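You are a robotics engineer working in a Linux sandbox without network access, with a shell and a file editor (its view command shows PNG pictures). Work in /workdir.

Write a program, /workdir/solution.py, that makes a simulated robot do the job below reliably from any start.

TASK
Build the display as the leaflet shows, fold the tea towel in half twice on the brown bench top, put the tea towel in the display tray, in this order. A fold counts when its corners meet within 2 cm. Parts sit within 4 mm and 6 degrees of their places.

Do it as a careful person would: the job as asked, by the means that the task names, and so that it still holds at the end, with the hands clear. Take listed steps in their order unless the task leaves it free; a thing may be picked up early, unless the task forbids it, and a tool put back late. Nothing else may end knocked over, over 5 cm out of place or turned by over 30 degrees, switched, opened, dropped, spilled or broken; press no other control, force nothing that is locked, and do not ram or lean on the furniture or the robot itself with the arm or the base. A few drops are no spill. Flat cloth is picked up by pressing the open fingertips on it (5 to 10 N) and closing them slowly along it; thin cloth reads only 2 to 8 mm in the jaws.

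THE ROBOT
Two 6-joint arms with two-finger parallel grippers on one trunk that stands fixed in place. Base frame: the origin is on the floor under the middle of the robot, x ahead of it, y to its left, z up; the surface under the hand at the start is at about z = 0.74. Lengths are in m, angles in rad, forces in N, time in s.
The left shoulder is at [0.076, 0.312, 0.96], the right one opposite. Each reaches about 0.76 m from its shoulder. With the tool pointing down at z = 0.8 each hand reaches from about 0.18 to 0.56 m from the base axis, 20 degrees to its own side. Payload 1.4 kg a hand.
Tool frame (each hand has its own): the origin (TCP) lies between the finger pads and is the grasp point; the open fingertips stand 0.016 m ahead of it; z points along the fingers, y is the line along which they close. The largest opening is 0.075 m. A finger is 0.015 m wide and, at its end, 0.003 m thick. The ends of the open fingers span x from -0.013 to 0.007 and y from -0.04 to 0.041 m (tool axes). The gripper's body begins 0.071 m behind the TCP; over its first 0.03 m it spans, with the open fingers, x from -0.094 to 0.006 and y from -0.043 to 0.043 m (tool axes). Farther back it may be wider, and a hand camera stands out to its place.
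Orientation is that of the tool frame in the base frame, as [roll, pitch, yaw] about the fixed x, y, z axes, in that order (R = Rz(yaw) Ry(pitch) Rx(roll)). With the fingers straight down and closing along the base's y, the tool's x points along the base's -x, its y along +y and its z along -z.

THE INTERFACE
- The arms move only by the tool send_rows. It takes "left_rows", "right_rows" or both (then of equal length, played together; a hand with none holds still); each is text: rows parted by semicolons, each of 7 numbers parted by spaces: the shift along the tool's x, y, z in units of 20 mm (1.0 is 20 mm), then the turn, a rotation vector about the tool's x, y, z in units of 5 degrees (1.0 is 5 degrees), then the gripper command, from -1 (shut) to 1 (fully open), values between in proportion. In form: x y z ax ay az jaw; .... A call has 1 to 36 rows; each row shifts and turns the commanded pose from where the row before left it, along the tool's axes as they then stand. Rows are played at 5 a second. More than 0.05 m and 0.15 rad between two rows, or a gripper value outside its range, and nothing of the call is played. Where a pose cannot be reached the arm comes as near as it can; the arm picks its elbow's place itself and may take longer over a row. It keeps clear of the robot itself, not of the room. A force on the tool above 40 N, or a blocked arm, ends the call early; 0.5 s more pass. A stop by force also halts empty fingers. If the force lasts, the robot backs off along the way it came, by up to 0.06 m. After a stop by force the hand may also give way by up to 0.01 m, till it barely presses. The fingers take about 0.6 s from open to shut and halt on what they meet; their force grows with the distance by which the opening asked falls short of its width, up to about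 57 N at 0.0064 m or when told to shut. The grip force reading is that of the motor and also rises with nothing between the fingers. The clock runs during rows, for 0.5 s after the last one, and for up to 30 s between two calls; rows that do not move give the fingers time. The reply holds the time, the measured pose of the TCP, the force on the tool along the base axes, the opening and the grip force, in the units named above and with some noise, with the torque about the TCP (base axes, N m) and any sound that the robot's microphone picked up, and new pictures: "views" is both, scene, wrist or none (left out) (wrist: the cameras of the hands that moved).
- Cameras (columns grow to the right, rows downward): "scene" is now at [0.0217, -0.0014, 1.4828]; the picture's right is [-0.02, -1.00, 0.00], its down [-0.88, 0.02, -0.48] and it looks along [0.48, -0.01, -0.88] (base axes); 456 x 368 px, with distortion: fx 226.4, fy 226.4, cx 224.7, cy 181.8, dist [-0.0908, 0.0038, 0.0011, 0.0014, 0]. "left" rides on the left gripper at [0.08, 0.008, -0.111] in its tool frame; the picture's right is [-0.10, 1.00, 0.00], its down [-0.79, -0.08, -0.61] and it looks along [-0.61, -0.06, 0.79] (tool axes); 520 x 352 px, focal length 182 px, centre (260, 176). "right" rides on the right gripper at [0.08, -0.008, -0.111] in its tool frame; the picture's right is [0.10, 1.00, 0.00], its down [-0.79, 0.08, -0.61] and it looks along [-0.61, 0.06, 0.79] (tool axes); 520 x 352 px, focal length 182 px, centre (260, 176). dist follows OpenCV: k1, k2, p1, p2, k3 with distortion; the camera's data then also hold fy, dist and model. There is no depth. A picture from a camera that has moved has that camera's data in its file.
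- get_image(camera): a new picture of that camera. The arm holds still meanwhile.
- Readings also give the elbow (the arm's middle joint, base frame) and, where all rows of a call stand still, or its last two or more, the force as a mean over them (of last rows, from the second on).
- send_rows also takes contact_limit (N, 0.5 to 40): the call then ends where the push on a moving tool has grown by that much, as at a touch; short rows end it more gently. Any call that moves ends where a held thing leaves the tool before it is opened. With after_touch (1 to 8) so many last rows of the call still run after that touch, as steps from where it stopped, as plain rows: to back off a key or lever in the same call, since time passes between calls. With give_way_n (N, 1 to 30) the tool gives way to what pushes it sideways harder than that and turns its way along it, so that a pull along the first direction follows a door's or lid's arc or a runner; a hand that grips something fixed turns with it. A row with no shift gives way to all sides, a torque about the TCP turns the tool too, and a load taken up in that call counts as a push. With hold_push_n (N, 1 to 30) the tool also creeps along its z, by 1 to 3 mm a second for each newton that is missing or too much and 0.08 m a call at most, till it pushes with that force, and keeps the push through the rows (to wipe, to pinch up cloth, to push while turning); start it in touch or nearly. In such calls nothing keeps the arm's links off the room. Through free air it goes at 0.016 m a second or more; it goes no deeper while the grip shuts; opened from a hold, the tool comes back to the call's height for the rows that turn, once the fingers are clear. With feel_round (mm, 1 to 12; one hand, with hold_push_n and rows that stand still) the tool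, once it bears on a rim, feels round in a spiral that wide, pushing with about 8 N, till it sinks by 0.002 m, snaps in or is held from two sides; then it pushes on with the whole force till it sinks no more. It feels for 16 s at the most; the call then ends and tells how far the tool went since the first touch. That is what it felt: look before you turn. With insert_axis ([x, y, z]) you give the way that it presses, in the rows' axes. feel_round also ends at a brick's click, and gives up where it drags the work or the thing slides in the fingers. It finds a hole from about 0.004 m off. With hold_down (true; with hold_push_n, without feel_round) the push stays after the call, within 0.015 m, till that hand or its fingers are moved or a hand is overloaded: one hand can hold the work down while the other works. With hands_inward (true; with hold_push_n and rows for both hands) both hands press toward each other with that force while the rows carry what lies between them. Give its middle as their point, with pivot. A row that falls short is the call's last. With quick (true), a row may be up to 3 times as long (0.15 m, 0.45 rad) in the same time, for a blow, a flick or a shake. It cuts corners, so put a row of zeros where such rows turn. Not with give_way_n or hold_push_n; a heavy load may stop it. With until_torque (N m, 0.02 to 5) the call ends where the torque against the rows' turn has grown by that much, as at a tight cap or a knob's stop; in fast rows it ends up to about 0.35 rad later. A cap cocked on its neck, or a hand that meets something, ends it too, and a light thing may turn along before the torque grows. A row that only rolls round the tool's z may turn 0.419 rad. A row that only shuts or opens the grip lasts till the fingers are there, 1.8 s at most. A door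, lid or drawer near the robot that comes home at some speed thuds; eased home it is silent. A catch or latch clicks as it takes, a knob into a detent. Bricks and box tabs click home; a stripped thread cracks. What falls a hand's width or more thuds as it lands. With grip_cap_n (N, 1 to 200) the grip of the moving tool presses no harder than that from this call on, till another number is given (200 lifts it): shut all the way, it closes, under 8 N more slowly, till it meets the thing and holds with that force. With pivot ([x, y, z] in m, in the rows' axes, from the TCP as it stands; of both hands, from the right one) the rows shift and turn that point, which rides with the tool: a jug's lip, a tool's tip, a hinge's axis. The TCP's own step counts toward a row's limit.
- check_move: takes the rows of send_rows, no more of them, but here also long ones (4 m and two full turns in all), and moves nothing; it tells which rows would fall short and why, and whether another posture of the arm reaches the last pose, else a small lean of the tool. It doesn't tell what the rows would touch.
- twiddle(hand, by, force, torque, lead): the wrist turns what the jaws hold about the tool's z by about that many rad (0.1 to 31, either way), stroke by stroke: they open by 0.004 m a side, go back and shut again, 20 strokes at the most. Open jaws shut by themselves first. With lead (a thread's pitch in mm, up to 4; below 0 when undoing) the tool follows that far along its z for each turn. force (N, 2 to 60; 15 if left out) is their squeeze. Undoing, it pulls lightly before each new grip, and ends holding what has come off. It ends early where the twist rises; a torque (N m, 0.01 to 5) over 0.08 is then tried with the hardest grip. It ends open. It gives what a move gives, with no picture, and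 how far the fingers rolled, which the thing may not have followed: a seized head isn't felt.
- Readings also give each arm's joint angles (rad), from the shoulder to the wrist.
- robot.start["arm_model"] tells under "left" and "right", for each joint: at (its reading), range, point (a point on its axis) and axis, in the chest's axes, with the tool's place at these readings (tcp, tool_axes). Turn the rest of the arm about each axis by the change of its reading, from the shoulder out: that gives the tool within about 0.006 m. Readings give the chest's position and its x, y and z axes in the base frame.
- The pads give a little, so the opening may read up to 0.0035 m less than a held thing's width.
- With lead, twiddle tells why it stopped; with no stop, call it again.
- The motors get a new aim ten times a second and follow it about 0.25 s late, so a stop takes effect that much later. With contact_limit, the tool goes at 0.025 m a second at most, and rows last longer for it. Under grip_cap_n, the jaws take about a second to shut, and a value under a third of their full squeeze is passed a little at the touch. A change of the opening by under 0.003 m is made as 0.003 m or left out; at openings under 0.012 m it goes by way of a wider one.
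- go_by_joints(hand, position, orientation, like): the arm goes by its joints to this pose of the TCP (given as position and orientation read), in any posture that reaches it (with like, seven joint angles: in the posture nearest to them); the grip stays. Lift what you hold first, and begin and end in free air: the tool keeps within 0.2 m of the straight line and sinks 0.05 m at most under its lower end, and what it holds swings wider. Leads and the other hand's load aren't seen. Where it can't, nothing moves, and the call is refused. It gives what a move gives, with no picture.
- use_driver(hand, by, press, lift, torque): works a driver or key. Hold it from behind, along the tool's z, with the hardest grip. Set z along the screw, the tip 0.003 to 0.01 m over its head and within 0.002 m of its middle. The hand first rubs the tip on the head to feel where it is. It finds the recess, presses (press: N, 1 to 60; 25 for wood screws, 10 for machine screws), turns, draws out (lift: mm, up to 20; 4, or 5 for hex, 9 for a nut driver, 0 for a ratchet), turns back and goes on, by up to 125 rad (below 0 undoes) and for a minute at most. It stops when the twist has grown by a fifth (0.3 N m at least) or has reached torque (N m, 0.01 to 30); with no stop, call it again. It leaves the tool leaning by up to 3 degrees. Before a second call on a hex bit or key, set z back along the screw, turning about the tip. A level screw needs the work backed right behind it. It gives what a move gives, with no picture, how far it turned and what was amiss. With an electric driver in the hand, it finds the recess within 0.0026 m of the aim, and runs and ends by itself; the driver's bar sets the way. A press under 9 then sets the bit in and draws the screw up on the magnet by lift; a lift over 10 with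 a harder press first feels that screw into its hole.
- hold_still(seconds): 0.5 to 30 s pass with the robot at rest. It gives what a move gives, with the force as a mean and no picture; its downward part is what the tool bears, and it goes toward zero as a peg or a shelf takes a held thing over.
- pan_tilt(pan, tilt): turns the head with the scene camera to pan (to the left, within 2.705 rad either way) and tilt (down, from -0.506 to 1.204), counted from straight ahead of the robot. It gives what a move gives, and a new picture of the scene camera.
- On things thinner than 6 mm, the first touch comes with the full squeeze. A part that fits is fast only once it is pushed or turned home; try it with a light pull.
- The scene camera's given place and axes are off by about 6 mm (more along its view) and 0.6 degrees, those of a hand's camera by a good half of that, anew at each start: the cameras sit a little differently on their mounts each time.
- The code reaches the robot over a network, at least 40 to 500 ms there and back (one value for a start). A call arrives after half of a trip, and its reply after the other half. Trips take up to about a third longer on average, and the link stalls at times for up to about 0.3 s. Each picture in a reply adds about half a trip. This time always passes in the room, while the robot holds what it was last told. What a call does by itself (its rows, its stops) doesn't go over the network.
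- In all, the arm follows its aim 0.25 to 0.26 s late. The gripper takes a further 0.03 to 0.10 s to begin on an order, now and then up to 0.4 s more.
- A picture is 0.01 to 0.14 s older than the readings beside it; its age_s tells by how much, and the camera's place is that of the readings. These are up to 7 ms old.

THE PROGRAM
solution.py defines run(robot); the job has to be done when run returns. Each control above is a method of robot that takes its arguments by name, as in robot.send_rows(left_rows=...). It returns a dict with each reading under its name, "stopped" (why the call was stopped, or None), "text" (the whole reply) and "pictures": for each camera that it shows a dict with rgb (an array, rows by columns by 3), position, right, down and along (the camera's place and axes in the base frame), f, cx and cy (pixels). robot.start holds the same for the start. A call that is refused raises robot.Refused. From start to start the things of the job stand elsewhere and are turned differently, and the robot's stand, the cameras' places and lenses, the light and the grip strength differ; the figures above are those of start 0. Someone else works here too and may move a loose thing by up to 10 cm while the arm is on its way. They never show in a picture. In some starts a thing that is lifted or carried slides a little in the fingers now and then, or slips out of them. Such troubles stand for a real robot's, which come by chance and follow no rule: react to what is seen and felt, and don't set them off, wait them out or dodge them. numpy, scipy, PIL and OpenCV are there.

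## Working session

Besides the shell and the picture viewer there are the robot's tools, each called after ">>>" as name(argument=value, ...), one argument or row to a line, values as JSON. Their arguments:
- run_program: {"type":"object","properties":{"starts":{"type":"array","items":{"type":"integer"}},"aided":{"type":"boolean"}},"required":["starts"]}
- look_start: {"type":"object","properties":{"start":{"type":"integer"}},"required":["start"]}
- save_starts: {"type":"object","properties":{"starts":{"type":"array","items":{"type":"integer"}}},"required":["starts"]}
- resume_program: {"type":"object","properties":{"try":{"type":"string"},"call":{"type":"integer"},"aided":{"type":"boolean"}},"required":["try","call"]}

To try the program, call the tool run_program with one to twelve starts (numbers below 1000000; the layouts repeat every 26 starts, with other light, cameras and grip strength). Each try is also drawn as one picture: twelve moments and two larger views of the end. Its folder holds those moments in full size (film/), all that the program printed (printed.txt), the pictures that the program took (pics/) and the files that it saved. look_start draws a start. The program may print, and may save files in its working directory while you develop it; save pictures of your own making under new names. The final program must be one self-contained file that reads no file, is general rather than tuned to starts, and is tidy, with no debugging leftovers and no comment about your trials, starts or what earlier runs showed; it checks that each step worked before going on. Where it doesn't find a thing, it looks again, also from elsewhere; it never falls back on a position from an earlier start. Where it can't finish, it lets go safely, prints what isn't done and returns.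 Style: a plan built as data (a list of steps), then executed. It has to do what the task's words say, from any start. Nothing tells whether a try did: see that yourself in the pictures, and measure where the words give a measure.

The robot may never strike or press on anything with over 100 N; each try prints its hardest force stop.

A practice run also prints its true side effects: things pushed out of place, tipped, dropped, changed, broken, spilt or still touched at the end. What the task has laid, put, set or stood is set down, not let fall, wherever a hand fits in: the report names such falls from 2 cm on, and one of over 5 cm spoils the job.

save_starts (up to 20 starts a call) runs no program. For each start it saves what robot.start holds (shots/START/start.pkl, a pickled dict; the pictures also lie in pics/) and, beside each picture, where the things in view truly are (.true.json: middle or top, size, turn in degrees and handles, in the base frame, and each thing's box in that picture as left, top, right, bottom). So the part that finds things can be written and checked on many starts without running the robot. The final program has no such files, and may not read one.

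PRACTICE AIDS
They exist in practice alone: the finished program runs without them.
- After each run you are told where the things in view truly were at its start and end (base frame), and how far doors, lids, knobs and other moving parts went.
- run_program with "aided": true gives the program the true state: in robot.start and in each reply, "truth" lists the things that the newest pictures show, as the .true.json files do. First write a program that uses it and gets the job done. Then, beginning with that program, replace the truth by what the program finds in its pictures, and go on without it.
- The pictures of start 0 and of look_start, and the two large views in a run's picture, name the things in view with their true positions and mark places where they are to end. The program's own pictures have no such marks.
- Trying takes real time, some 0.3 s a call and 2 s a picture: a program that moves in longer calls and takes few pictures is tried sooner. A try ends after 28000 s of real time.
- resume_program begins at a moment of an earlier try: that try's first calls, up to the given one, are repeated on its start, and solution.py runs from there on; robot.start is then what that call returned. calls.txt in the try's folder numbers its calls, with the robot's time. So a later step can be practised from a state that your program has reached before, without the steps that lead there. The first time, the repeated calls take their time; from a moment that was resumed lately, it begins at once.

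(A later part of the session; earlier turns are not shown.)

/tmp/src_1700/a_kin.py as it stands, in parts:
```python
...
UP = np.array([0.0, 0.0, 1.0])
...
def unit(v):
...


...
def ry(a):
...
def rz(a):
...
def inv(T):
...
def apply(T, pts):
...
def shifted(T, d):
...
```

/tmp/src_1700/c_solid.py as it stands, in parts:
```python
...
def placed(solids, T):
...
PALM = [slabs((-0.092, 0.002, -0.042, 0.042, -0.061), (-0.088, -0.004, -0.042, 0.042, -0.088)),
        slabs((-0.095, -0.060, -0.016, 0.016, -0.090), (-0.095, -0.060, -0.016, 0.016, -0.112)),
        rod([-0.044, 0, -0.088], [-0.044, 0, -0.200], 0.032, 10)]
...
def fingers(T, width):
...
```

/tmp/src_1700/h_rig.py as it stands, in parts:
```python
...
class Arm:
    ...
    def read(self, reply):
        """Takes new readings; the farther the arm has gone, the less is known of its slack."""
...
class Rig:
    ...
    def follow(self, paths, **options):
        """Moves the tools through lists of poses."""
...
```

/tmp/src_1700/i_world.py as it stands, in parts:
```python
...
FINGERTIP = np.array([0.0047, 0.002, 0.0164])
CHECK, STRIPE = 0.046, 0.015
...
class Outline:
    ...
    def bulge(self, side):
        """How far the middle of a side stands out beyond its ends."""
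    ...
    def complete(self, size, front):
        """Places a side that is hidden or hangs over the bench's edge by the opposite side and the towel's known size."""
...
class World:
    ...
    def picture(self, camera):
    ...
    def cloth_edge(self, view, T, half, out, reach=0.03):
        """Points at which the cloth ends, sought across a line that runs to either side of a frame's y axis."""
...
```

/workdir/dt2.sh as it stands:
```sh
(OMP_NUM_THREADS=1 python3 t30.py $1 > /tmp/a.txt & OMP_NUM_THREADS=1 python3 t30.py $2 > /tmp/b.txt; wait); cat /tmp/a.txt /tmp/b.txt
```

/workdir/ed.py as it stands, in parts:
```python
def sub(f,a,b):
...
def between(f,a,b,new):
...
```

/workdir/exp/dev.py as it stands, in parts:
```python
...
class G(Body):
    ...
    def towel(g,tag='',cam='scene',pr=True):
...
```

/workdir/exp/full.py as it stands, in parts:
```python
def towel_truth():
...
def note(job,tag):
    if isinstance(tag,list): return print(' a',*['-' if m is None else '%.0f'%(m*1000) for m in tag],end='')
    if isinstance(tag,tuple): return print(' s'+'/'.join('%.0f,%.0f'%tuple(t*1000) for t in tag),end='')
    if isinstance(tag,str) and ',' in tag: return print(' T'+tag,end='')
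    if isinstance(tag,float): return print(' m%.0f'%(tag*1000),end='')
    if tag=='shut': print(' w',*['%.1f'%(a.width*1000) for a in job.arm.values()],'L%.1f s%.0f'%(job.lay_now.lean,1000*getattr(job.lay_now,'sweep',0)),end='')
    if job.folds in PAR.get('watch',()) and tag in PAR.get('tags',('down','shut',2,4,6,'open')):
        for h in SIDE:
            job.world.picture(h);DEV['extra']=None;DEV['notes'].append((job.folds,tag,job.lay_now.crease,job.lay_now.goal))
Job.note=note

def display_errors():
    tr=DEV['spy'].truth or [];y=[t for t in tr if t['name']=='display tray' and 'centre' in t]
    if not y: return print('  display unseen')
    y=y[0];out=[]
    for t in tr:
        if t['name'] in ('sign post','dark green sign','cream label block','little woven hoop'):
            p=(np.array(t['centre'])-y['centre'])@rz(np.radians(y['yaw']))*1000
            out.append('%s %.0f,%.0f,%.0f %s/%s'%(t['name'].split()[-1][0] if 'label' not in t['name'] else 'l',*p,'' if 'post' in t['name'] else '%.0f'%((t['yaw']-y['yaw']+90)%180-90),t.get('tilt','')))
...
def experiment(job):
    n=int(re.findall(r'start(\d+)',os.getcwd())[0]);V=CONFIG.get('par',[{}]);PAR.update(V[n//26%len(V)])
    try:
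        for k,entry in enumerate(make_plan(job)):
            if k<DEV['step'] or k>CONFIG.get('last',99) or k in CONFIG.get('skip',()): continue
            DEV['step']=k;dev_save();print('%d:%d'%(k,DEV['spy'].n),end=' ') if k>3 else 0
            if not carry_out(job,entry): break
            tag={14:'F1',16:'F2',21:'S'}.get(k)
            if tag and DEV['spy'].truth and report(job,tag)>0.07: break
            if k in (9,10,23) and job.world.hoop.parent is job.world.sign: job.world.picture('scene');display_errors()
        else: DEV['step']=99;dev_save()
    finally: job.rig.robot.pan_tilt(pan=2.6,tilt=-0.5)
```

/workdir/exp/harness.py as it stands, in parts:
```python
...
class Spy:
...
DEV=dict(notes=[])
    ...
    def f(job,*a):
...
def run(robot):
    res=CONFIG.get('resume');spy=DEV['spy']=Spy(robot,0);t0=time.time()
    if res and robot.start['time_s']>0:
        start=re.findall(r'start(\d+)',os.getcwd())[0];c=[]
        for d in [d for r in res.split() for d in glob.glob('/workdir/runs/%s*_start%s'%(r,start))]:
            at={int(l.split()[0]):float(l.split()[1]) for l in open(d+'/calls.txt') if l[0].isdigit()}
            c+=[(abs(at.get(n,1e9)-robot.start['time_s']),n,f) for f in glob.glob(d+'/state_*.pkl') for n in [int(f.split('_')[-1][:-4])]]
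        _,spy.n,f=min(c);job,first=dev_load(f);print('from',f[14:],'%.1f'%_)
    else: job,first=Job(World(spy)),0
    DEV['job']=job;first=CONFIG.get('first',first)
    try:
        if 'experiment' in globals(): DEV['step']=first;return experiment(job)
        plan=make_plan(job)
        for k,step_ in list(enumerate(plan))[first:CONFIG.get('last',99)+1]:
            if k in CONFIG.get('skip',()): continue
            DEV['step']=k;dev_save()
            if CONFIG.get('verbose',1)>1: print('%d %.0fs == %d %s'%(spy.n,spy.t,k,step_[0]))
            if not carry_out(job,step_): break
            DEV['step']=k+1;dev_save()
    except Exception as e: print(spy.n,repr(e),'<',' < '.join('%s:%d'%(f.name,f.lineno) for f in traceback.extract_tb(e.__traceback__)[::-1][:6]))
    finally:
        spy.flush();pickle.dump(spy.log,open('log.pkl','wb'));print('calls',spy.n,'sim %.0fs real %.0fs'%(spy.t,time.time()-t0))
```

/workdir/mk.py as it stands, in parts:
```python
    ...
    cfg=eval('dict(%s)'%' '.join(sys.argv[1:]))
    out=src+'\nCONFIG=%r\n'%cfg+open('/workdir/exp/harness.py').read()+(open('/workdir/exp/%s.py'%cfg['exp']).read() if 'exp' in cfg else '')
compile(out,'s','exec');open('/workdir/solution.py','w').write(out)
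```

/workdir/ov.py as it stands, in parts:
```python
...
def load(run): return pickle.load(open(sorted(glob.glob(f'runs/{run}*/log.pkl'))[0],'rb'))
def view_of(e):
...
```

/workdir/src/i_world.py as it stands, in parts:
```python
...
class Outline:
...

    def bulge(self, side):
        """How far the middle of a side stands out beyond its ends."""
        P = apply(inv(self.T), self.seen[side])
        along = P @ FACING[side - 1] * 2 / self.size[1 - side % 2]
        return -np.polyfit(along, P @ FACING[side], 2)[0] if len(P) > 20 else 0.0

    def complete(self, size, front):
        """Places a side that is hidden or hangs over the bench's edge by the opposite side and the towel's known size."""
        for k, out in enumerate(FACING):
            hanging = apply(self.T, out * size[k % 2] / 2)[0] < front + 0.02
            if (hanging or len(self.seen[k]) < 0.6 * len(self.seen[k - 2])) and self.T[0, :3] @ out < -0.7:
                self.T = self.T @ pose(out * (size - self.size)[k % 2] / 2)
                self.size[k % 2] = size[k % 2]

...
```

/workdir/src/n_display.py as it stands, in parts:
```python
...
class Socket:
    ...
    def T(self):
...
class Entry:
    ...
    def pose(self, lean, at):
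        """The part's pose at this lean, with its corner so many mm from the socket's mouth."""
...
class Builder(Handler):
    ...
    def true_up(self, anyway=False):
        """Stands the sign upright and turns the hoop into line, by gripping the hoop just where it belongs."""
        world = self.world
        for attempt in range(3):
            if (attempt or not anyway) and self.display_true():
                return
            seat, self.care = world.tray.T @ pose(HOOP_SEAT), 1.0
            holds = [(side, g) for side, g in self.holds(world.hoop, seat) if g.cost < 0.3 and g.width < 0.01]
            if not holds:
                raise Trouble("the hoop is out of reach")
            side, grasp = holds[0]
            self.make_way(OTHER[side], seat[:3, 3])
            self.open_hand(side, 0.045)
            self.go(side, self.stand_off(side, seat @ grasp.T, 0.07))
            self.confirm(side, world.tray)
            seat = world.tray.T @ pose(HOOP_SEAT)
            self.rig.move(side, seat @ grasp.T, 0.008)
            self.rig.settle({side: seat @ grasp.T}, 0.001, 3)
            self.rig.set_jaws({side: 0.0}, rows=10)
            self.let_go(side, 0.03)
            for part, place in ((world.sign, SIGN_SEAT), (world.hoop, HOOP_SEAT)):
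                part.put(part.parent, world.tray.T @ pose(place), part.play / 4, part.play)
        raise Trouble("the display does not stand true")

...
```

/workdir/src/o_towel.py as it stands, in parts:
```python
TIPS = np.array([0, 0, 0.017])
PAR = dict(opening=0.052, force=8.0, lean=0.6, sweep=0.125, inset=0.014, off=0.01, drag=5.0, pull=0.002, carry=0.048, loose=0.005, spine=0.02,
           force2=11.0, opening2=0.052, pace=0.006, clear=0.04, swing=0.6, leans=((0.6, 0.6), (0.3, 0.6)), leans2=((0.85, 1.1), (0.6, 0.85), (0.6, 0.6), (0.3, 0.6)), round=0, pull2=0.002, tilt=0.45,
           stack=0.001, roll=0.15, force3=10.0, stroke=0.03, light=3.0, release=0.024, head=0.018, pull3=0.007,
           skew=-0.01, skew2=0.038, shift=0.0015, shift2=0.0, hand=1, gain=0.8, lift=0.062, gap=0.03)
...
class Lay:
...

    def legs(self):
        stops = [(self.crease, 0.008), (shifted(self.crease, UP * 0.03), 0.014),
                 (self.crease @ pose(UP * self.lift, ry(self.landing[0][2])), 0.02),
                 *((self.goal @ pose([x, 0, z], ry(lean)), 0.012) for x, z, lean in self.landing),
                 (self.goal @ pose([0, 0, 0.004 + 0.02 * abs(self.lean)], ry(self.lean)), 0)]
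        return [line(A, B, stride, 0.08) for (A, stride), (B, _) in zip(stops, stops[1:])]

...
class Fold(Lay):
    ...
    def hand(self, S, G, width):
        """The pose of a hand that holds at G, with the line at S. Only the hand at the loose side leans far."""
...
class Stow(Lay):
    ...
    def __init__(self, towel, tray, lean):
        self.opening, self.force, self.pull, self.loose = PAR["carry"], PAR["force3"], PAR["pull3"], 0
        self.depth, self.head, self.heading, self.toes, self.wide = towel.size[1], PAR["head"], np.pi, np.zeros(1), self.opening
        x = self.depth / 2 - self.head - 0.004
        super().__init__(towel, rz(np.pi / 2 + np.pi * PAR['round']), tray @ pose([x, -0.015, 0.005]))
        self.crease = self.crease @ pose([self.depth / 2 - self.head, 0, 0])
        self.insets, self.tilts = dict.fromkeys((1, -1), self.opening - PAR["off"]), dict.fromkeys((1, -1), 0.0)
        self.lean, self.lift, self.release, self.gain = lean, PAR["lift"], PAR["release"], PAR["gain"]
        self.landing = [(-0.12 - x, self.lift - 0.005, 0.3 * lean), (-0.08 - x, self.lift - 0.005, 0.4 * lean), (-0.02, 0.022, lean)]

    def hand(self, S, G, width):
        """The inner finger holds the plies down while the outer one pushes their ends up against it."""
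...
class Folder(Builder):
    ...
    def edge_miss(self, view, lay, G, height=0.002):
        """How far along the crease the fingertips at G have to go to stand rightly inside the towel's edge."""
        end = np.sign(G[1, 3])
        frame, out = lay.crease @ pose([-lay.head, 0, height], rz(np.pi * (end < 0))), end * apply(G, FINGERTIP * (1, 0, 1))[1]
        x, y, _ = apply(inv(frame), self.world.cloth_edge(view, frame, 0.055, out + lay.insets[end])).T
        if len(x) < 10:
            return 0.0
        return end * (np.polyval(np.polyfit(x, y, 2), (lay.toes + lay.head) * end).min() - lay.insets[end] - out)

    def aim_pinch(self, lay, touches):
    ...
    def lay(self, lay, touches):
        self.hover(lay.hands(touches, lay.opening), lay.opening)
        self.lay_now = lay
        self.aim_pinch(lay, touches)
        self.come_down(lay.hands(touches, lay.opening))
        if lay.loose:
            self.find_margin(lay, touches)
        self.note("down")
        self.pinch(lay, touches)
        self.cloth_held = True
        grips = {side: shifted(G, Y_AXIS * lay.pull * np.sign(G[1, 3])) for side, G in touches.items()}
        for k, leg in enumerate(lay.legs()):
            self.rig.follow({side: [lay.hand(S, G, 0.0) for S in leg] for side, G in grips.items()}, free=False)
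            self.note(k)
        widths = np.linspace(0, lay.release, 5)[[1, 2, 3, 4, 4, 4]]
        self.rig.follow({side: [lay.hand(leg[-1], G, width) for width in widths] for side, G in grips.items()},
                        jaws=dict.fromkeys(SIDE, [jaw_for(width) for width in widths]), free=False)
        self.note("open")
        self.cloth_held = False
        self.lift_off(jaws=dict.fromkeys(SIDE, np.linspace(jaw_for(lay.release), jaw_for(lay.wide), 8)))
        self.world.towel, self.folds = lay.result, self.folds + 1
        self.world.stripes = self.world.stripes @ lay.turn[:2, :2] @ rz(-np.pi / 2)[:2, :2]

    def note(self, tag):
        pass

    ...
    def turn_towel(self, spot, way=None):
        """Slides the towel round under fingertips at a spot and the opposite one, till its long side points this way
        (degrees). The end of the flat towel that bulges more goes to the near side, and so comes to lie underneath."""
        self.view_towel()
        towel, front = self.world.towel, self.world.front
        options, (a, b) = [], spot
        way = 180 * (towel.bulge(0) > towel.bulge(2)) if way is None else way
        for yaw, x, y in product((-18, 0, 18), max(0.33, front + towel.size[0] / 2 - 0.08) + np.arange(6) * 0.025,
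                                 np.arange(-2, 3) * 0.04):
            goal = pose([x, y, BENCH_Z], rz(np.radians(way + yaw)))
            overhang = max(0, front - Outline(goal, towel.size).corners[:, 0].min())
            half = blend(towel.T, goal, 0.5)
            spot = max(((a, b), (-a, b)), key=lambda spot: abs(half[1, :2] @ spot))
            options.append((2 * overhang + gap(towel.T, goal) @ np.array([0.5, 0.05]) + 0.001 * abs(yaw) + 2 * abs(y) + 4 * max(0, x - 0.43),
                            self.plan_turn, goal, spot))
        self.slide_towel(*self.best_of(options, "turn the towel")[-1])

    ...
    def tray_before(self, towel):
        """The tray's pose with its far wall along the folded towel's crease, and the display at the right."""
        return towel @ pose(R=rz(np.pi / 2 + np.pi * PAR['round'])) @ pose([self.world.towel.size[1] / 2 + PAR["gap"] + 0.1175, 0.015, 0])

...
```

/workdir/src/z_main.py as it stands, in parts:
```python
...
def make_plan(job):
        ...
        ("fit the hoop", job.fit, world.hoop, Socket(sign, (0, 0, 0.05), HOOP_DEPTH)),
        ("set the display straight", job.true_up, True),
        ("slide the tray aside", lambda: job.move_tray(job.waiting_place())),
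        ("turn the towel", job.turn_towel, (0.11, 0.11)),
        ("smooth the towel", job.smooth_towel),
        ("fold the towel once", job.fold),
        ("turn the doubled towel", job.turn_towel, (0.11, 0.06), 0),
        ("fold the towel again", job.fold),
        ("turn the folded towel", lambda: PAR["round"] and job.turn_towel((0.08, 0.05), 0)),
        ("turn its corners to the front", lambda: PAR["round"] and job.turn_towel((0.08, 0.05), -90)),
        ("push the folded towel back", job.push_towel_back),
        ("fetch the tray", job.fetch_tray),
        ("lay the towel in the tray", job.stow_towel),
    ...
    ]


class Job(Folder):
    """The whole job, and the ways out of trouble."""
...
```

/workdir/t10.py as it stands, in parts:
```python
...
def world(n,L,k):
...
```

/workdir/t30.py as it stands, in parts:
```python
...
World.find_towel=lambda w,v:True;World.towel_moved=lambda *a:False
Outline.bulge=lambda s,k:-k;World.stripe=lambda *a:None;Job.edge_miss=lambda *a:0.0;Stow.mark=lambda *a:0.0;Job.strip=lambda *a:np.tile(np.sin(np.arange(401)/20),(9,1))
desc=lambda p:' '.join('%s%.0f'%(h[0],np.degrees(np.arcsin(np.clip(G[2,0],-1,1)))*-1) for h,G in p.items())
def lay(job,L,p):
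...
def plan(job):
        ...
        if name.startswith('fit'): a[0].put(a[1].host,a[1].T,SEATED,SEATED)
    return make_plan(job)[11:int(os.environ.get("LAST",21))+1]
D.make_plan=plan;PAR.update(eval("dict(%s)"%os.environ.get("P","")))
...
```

```bash
cd /workdir && cp -r src /tmp/src_1850 && cat ed.py && python3 - <<'E'
from ed import *
sub('o_towel',"round=0, ","reach=0.006, ")
sub('o_towel',"loose=0.005","loose=0.012")
sub('o_towel',"rz(np.pi / 2 + np.pi * PAR['round']), tray","rz(np.pi / 2), tray")
sub('o_towel',"pose(R=rz(np.pi / 2 + np.pi * PAR['round']))","pose(R=rz(np.pi / 2))")
sub('o_towel',"rz(np.pi / 2 + np.pi * PAR['round'])","rz(np.pi / 2)")
sub('z_main','''        ("turn the folded towel", lambda: PAR["round"] and job.turn_towel((0.08, 0.05), 0)),
        ("turn its corners to the front", lambda: PAR["round"] and job.turn_towel((0.08, 0.05), -90)),
''','')
sub('o_towel','''        return end * (np.polyval(np.polyfit(x, y, 2), (lay.toes + lay.head) * end).min() - lay.insets[end] - out)
''','''        edge, inset = np.polyval(np.polyfit(x, y, 2), (lay.toes + lay.head) * end).min(), lay.insets[end]
        stripe = self.world.stripe(view, frame @ pose([0, edge - 0.025, -0.002], rz(-np.pi / 2)), CHECK / 2)
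        if end == lay.loose and stripe is not None:
            inset = max(0.003, 0.025 + stripe - STRIPE / 2 - PAR["reach"])
            self.note("i%.0f" % (inset * 1000))
        return end * (edge - inset - out)
''')
sub('o_towel',"The end of the flat towel that bulges more goes to the near side, and so comes to lie underneath.","The blue end of the flat towel goes to the near side, so that the light one comes to lie on top.")
sub('o_towel',"180 * (towel.bulge(0) > towel.bulge(2))","180 * (self.world.stripes[0] > 0)")
between('i_world','    def bulge(self, side):','    def complete(','')
sub('o_towel','''    def legs(self):
        stops = [(self.crease, 0.008), (shifted(self.crease, UP * 0.03), 0.014),
                 (self.crease @ pose(UP * self.lift, ry(self.landing[0][2])), 0.02),
                 *((self.goal @ pose([x, 0, z], ry(lean)), 0.012) for x, z, lean in self.landing),
                 (self.goal @ pose([0, 0, 0.004 + 0.02 * abs(self.lean)], ry(self.lean)), 0)]
''','''    def legs(self, again=False):
        """The line's way from where it is pinched, or else from where it has been laid, to where it is laid."""
        lean, laid = self.landing[0][2], self.goal @ pose([0, 0, 0.004 + 0.02 * abs(self.lean)], ry(self.lean))
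        rise = ([laid, self.goal @ pose([-0.03, 0, 0.05], ry(lean)), self.goal @ pose([0.02 - self.lift, 0, self.lift], ry(lean))]
                if again else [self.crease, shifted(self.crease, UP * 0.03), self.crease @ pose(UP * self.lift, ry(lean))])
        stops = [*zip(rise, (0.008, 0.014, 0.02)), *((self.goal @ pose([x, 0, z], ry(lean)), 0.012) for x, z, lean in self.landing), (laid, 0)]
''')
sub('o_towel','''        for k, leg in enumerate(lay.legs()):
            self.rig.follow({side: [lay.hand(S, G, 0.0) for S in leg] for side, G in grips.items()}, free=False)
            self.note(k)
''','''        for attempt in range(3):
            for k, leg in enumerate(lay.legs(attempt > 0)):
                self.rig.follow({side: [lay.hand(S, G, 0.0) for S in leg] for side, G in grips.items()}, free=False)
                self.note(k)
            if self.lies_well(lay, attempt):
                break
''')
sub('o_towel','''    def note(self, tag):
''','''    def lies_well(self, lay, attempt):
        return True

    def note(self, tag):
''')
E
python3 - <<'E'
import re
s=open('/workdir/exp/full.py').read()
s=s.replace("21:'S'","19:'S'").replace("(9,10,23)","(9,10,21)")
s=s.replace("    if isinstance(tag,float)","    if isinstance(tag,str) and tag[0]=='i': return print(' '+tag,end='')\n    if isinstance(tag,float)")
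s=s.replace("Job.note=note","""Job.note=note
def lies_well(job,lay,attempt):
    if lay.head: return True
    job.world.picture('scene');DEV['notes'].append((job.folds,'laid',lay.crease,lay.goal));C,t=towel_truth()
    if t:
        C=apply(inv(lay.goal),C)*1000;f=lambda a,b:'%d,%d'%tuple((C[a]-C[b])[:2]*-1)
        print(' <',f(0,3),f(1,2),f(3,2) if job.folds else '','>',end='')
    return attempt>=PAR.get('relay',0)
Job.lies_well=lies_well""")
s=s.replace("    if isinstance(tag,tuple): return print(","    if isinstance(tag,tuple): return PAR.get('strips') and print(")
open('/workdir/exp/full.py','w').write(s)
s=open('/workdir/exp/harness.py').read()
s=s.replace("'sim %.0fs real %.0fs'%(spy.t,time.time()-t0)","'sim %.0fs real %.0fs cpu %.0fs'%(spy.t,time.time()-t0,time.process_time())")
open('/workdir/exp/harness.py','w').write(s)
s=open('/workdir/t30.py').read().replace("Outline.bulge=lambda s,k:-k;","").replace('"LAST",21','"LAST",19')
open('/workdir/t30.py','w').write(s)
E
time sh dt2.sh "0 3" "1 6"
```

```text
def sub(f,a,b):
    f='/workdir/src/'+f+'.py' if '/' not in f else f
    s=open(f).read();assert s.count(a)==1,(f,a,s.count(a));open(f,'w').write(s.replace(a,b))
def between(f,a,b,new):
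    f='/workdir/src/'+f+'.py' if '/' not in f else f
    s=open(f).read();i=s.index(a);j=s.index(b,i+1) if b else len(s);open(f,'w').write(s[:i]+new+s[j:])
0 | d | l0 r17[0.44 0.  ] 180 oh8/3 j4 | | [0.33 0.  ] -0 l17 r26 L0.6 s125 | l17 r0[0.43 0.  ] 0 oh0/-3 j1 | [0.42 0.  ] -0 l26 r26 L0.8 s125 | l26 r33[0.58 0.  ] 90 oh-18/-26 j11 | d d | [0.29 0.  ] -0 l9 r17 L-0.2 s0 3s
3 | d | l11 r0[0.34 0.01] -180 oh16/8 j11 | | [0.27 0.  ] -0 l9 r9 L0.3 s95 | l17 r0[0.38 0.  ] 0 oh0/-3 j0 | [0.33 0.  ] -0 l9 r26 L0.6 s95 | l0 r9[0.49 0.  ] 90 oh-14/-22 j11 | d d | [0.2 0. ] -0 l0 r9 L-0.7 s0 5s
1 | d | l39 r17[0.44 0.  ] -180 oh10/8 j7 | | [0.32 0.  ] -0 l17 r17 L0.6 s125 | l26 r0[0.44 0.  ] 0 oh5/1 j0 | [0.41 0.  ] -0 l26 r26 L0.8 s125 | l26 r33[0.59 0.  ] 90 oh-12/-22 j11 | d d | [0.31 0.  ] -0 l17 r26 L-0.2 s0 4s
6 | d | l26 r0[0.35 0.07] 162 oh13/11 j20 | | [0.27 0.  ] -0 l17 r0 L0.3 s125 | l9 r0[0.38 0.  ] 0 oh0/-3 j0 | [0.33 0.  ] -0 l9 r26 L0.6 s125 | l17 r26[0.53 0.  ] 90 oh-14/-26 j11 | d d | [0.25 0.  ] -0 l9 r0 L-0.3 s0 7s
real	0m11.064s
user	0m19.958s
sys	0m0.140s
```

```bash
cd /workdir && cat > t98.py <<'E'
from ov import *
import re
class W(World):
    def __init__(s): pass
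    def screens(s,v,t=None): return s.sc
w=W();out=[]
for run in sys.argv[1].split(','):
  for d in sorted(glob.glob('runs/%s_*'%run)):
    txt=open(d+'/printed.txt').read();m=re.findall(r'w ([\d.]+) ([\d.]+) L\S+(?: s\d+)? +(\d+) F2 W(\d+) (\S+) (\S+)',txt)
    if not m: continue
    wl,wr,n,Wd,p03,p12=m[0];n=int(n);L=load(d[5:]);c=[e for e in L if e['cam']=='right' and e['n']<n and not any(not isinstance(x,str) for x in e['notes'])][-4:]
    e=c[0];T,wd=e['tools']['right'];v=view_of(e);w.sc=[(s,Q,0.002) for s,Q in fingers(T,wd)+placed(PALM,T)]
    u=unit(T[:3,1]*(1,1,0));o=np.cross(UP,u);o*=-np.sign(o[1]);tip=apply(T,FINGERTIP*(1,0,1));F=pose(tip-UP*0.001,np.column_stack([np.cross(o,UP),o,UP]))
    x,y,_=apply(inv(F),w.cloth_edge(v,F,0.055,0.005)).T;edge=np.polyval(np.polyfit(x,y,2),[-.026,.026]).min()
    s=w.stripe(v,F@pose([0,edge-0.025,-0.002],rz(-np.pi/2)),CHECK/2)
    out.append((float(wr),'%s.%s w%s e%.0f d%s'%(d[6:8],d[-3:],wr,edge*1000,s and '%.0f'%((0.025+s-STRIPE/2-edge)*1000))))
print(' | '.join(o for _,o in sorted(out)))
E
python3 t98.py 049,050,051,052
```

```text
52.296 w2.1 e6 d14 | 49.161 w2.2 e7 d17 | 49.168 w2.2 e4 d14 | 49.175 w2.2 e5 d15 | 50.189 w2.2 e4 d23 | 52.311 w2.2 e4 d15 | 51.296 w2.3 e6 d11 | 51.279 w2.4 e4 d12 | 51.311 w2.4 e6 d11 | 52.272 w2.4 e4 d25 | 51.265 w2.5 e7 d7 | 52.308 w2.6 e5 d19 | 50.183 w2.7 e4 d11 | 51.260 w2.7 e4 d8 | 49.166 w2.8 e5 d11 | 52.279 w2.8 e5 d13 | 51.287 w3.0 e5 d7 | 49.158 w3.1 e6 d13 | 49.189 w3.1 e5 d9 | 50.166 w3.1 e5 d12 | 50.196 w3.2 e5 d11 | 49.186 w3.3 e4 dNone | 50.207 w3.3 e6 d11 | 49.196 w3.4 e5 d12 | 50.202 w4.2 e-1 d3 | 52.263 w5.3 e4 d10 | 52.268 w5.3 e4 d10 | 49.202 w5.4 e8 d8 | 52.292 w5.4 e3 d13 | 49.183 w5.9 e6 d9 | 51.268 w5.9 e6 d9 | 50.158 w6.5 e6 d9 | 49.156 w6.6 e6 d10 | 50.175 w6.6 e6 d14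 | 50.161 w6.7 e5 d9 | 51.272 w7.8 e5 d5 | 50.156 w8.4 e6 d3 | 50.186 w8.5 e5 d0
```

```bash
cd /workdir && sed -i 's/reach=0.006/reach=0.004/' src/o_towel.py && python3 mk.py "exp='full',verbose=0,acts='',skip=(4,5,6,7,8,9,10,20),last=19,par=[dict(relay=1,watch=(1,2),tags=('shut',2,'open')),dict(relay=1,spine=0.009,watch=(1,2),tags=('shut',2,'open'))]"
```

```text
(no output)
```

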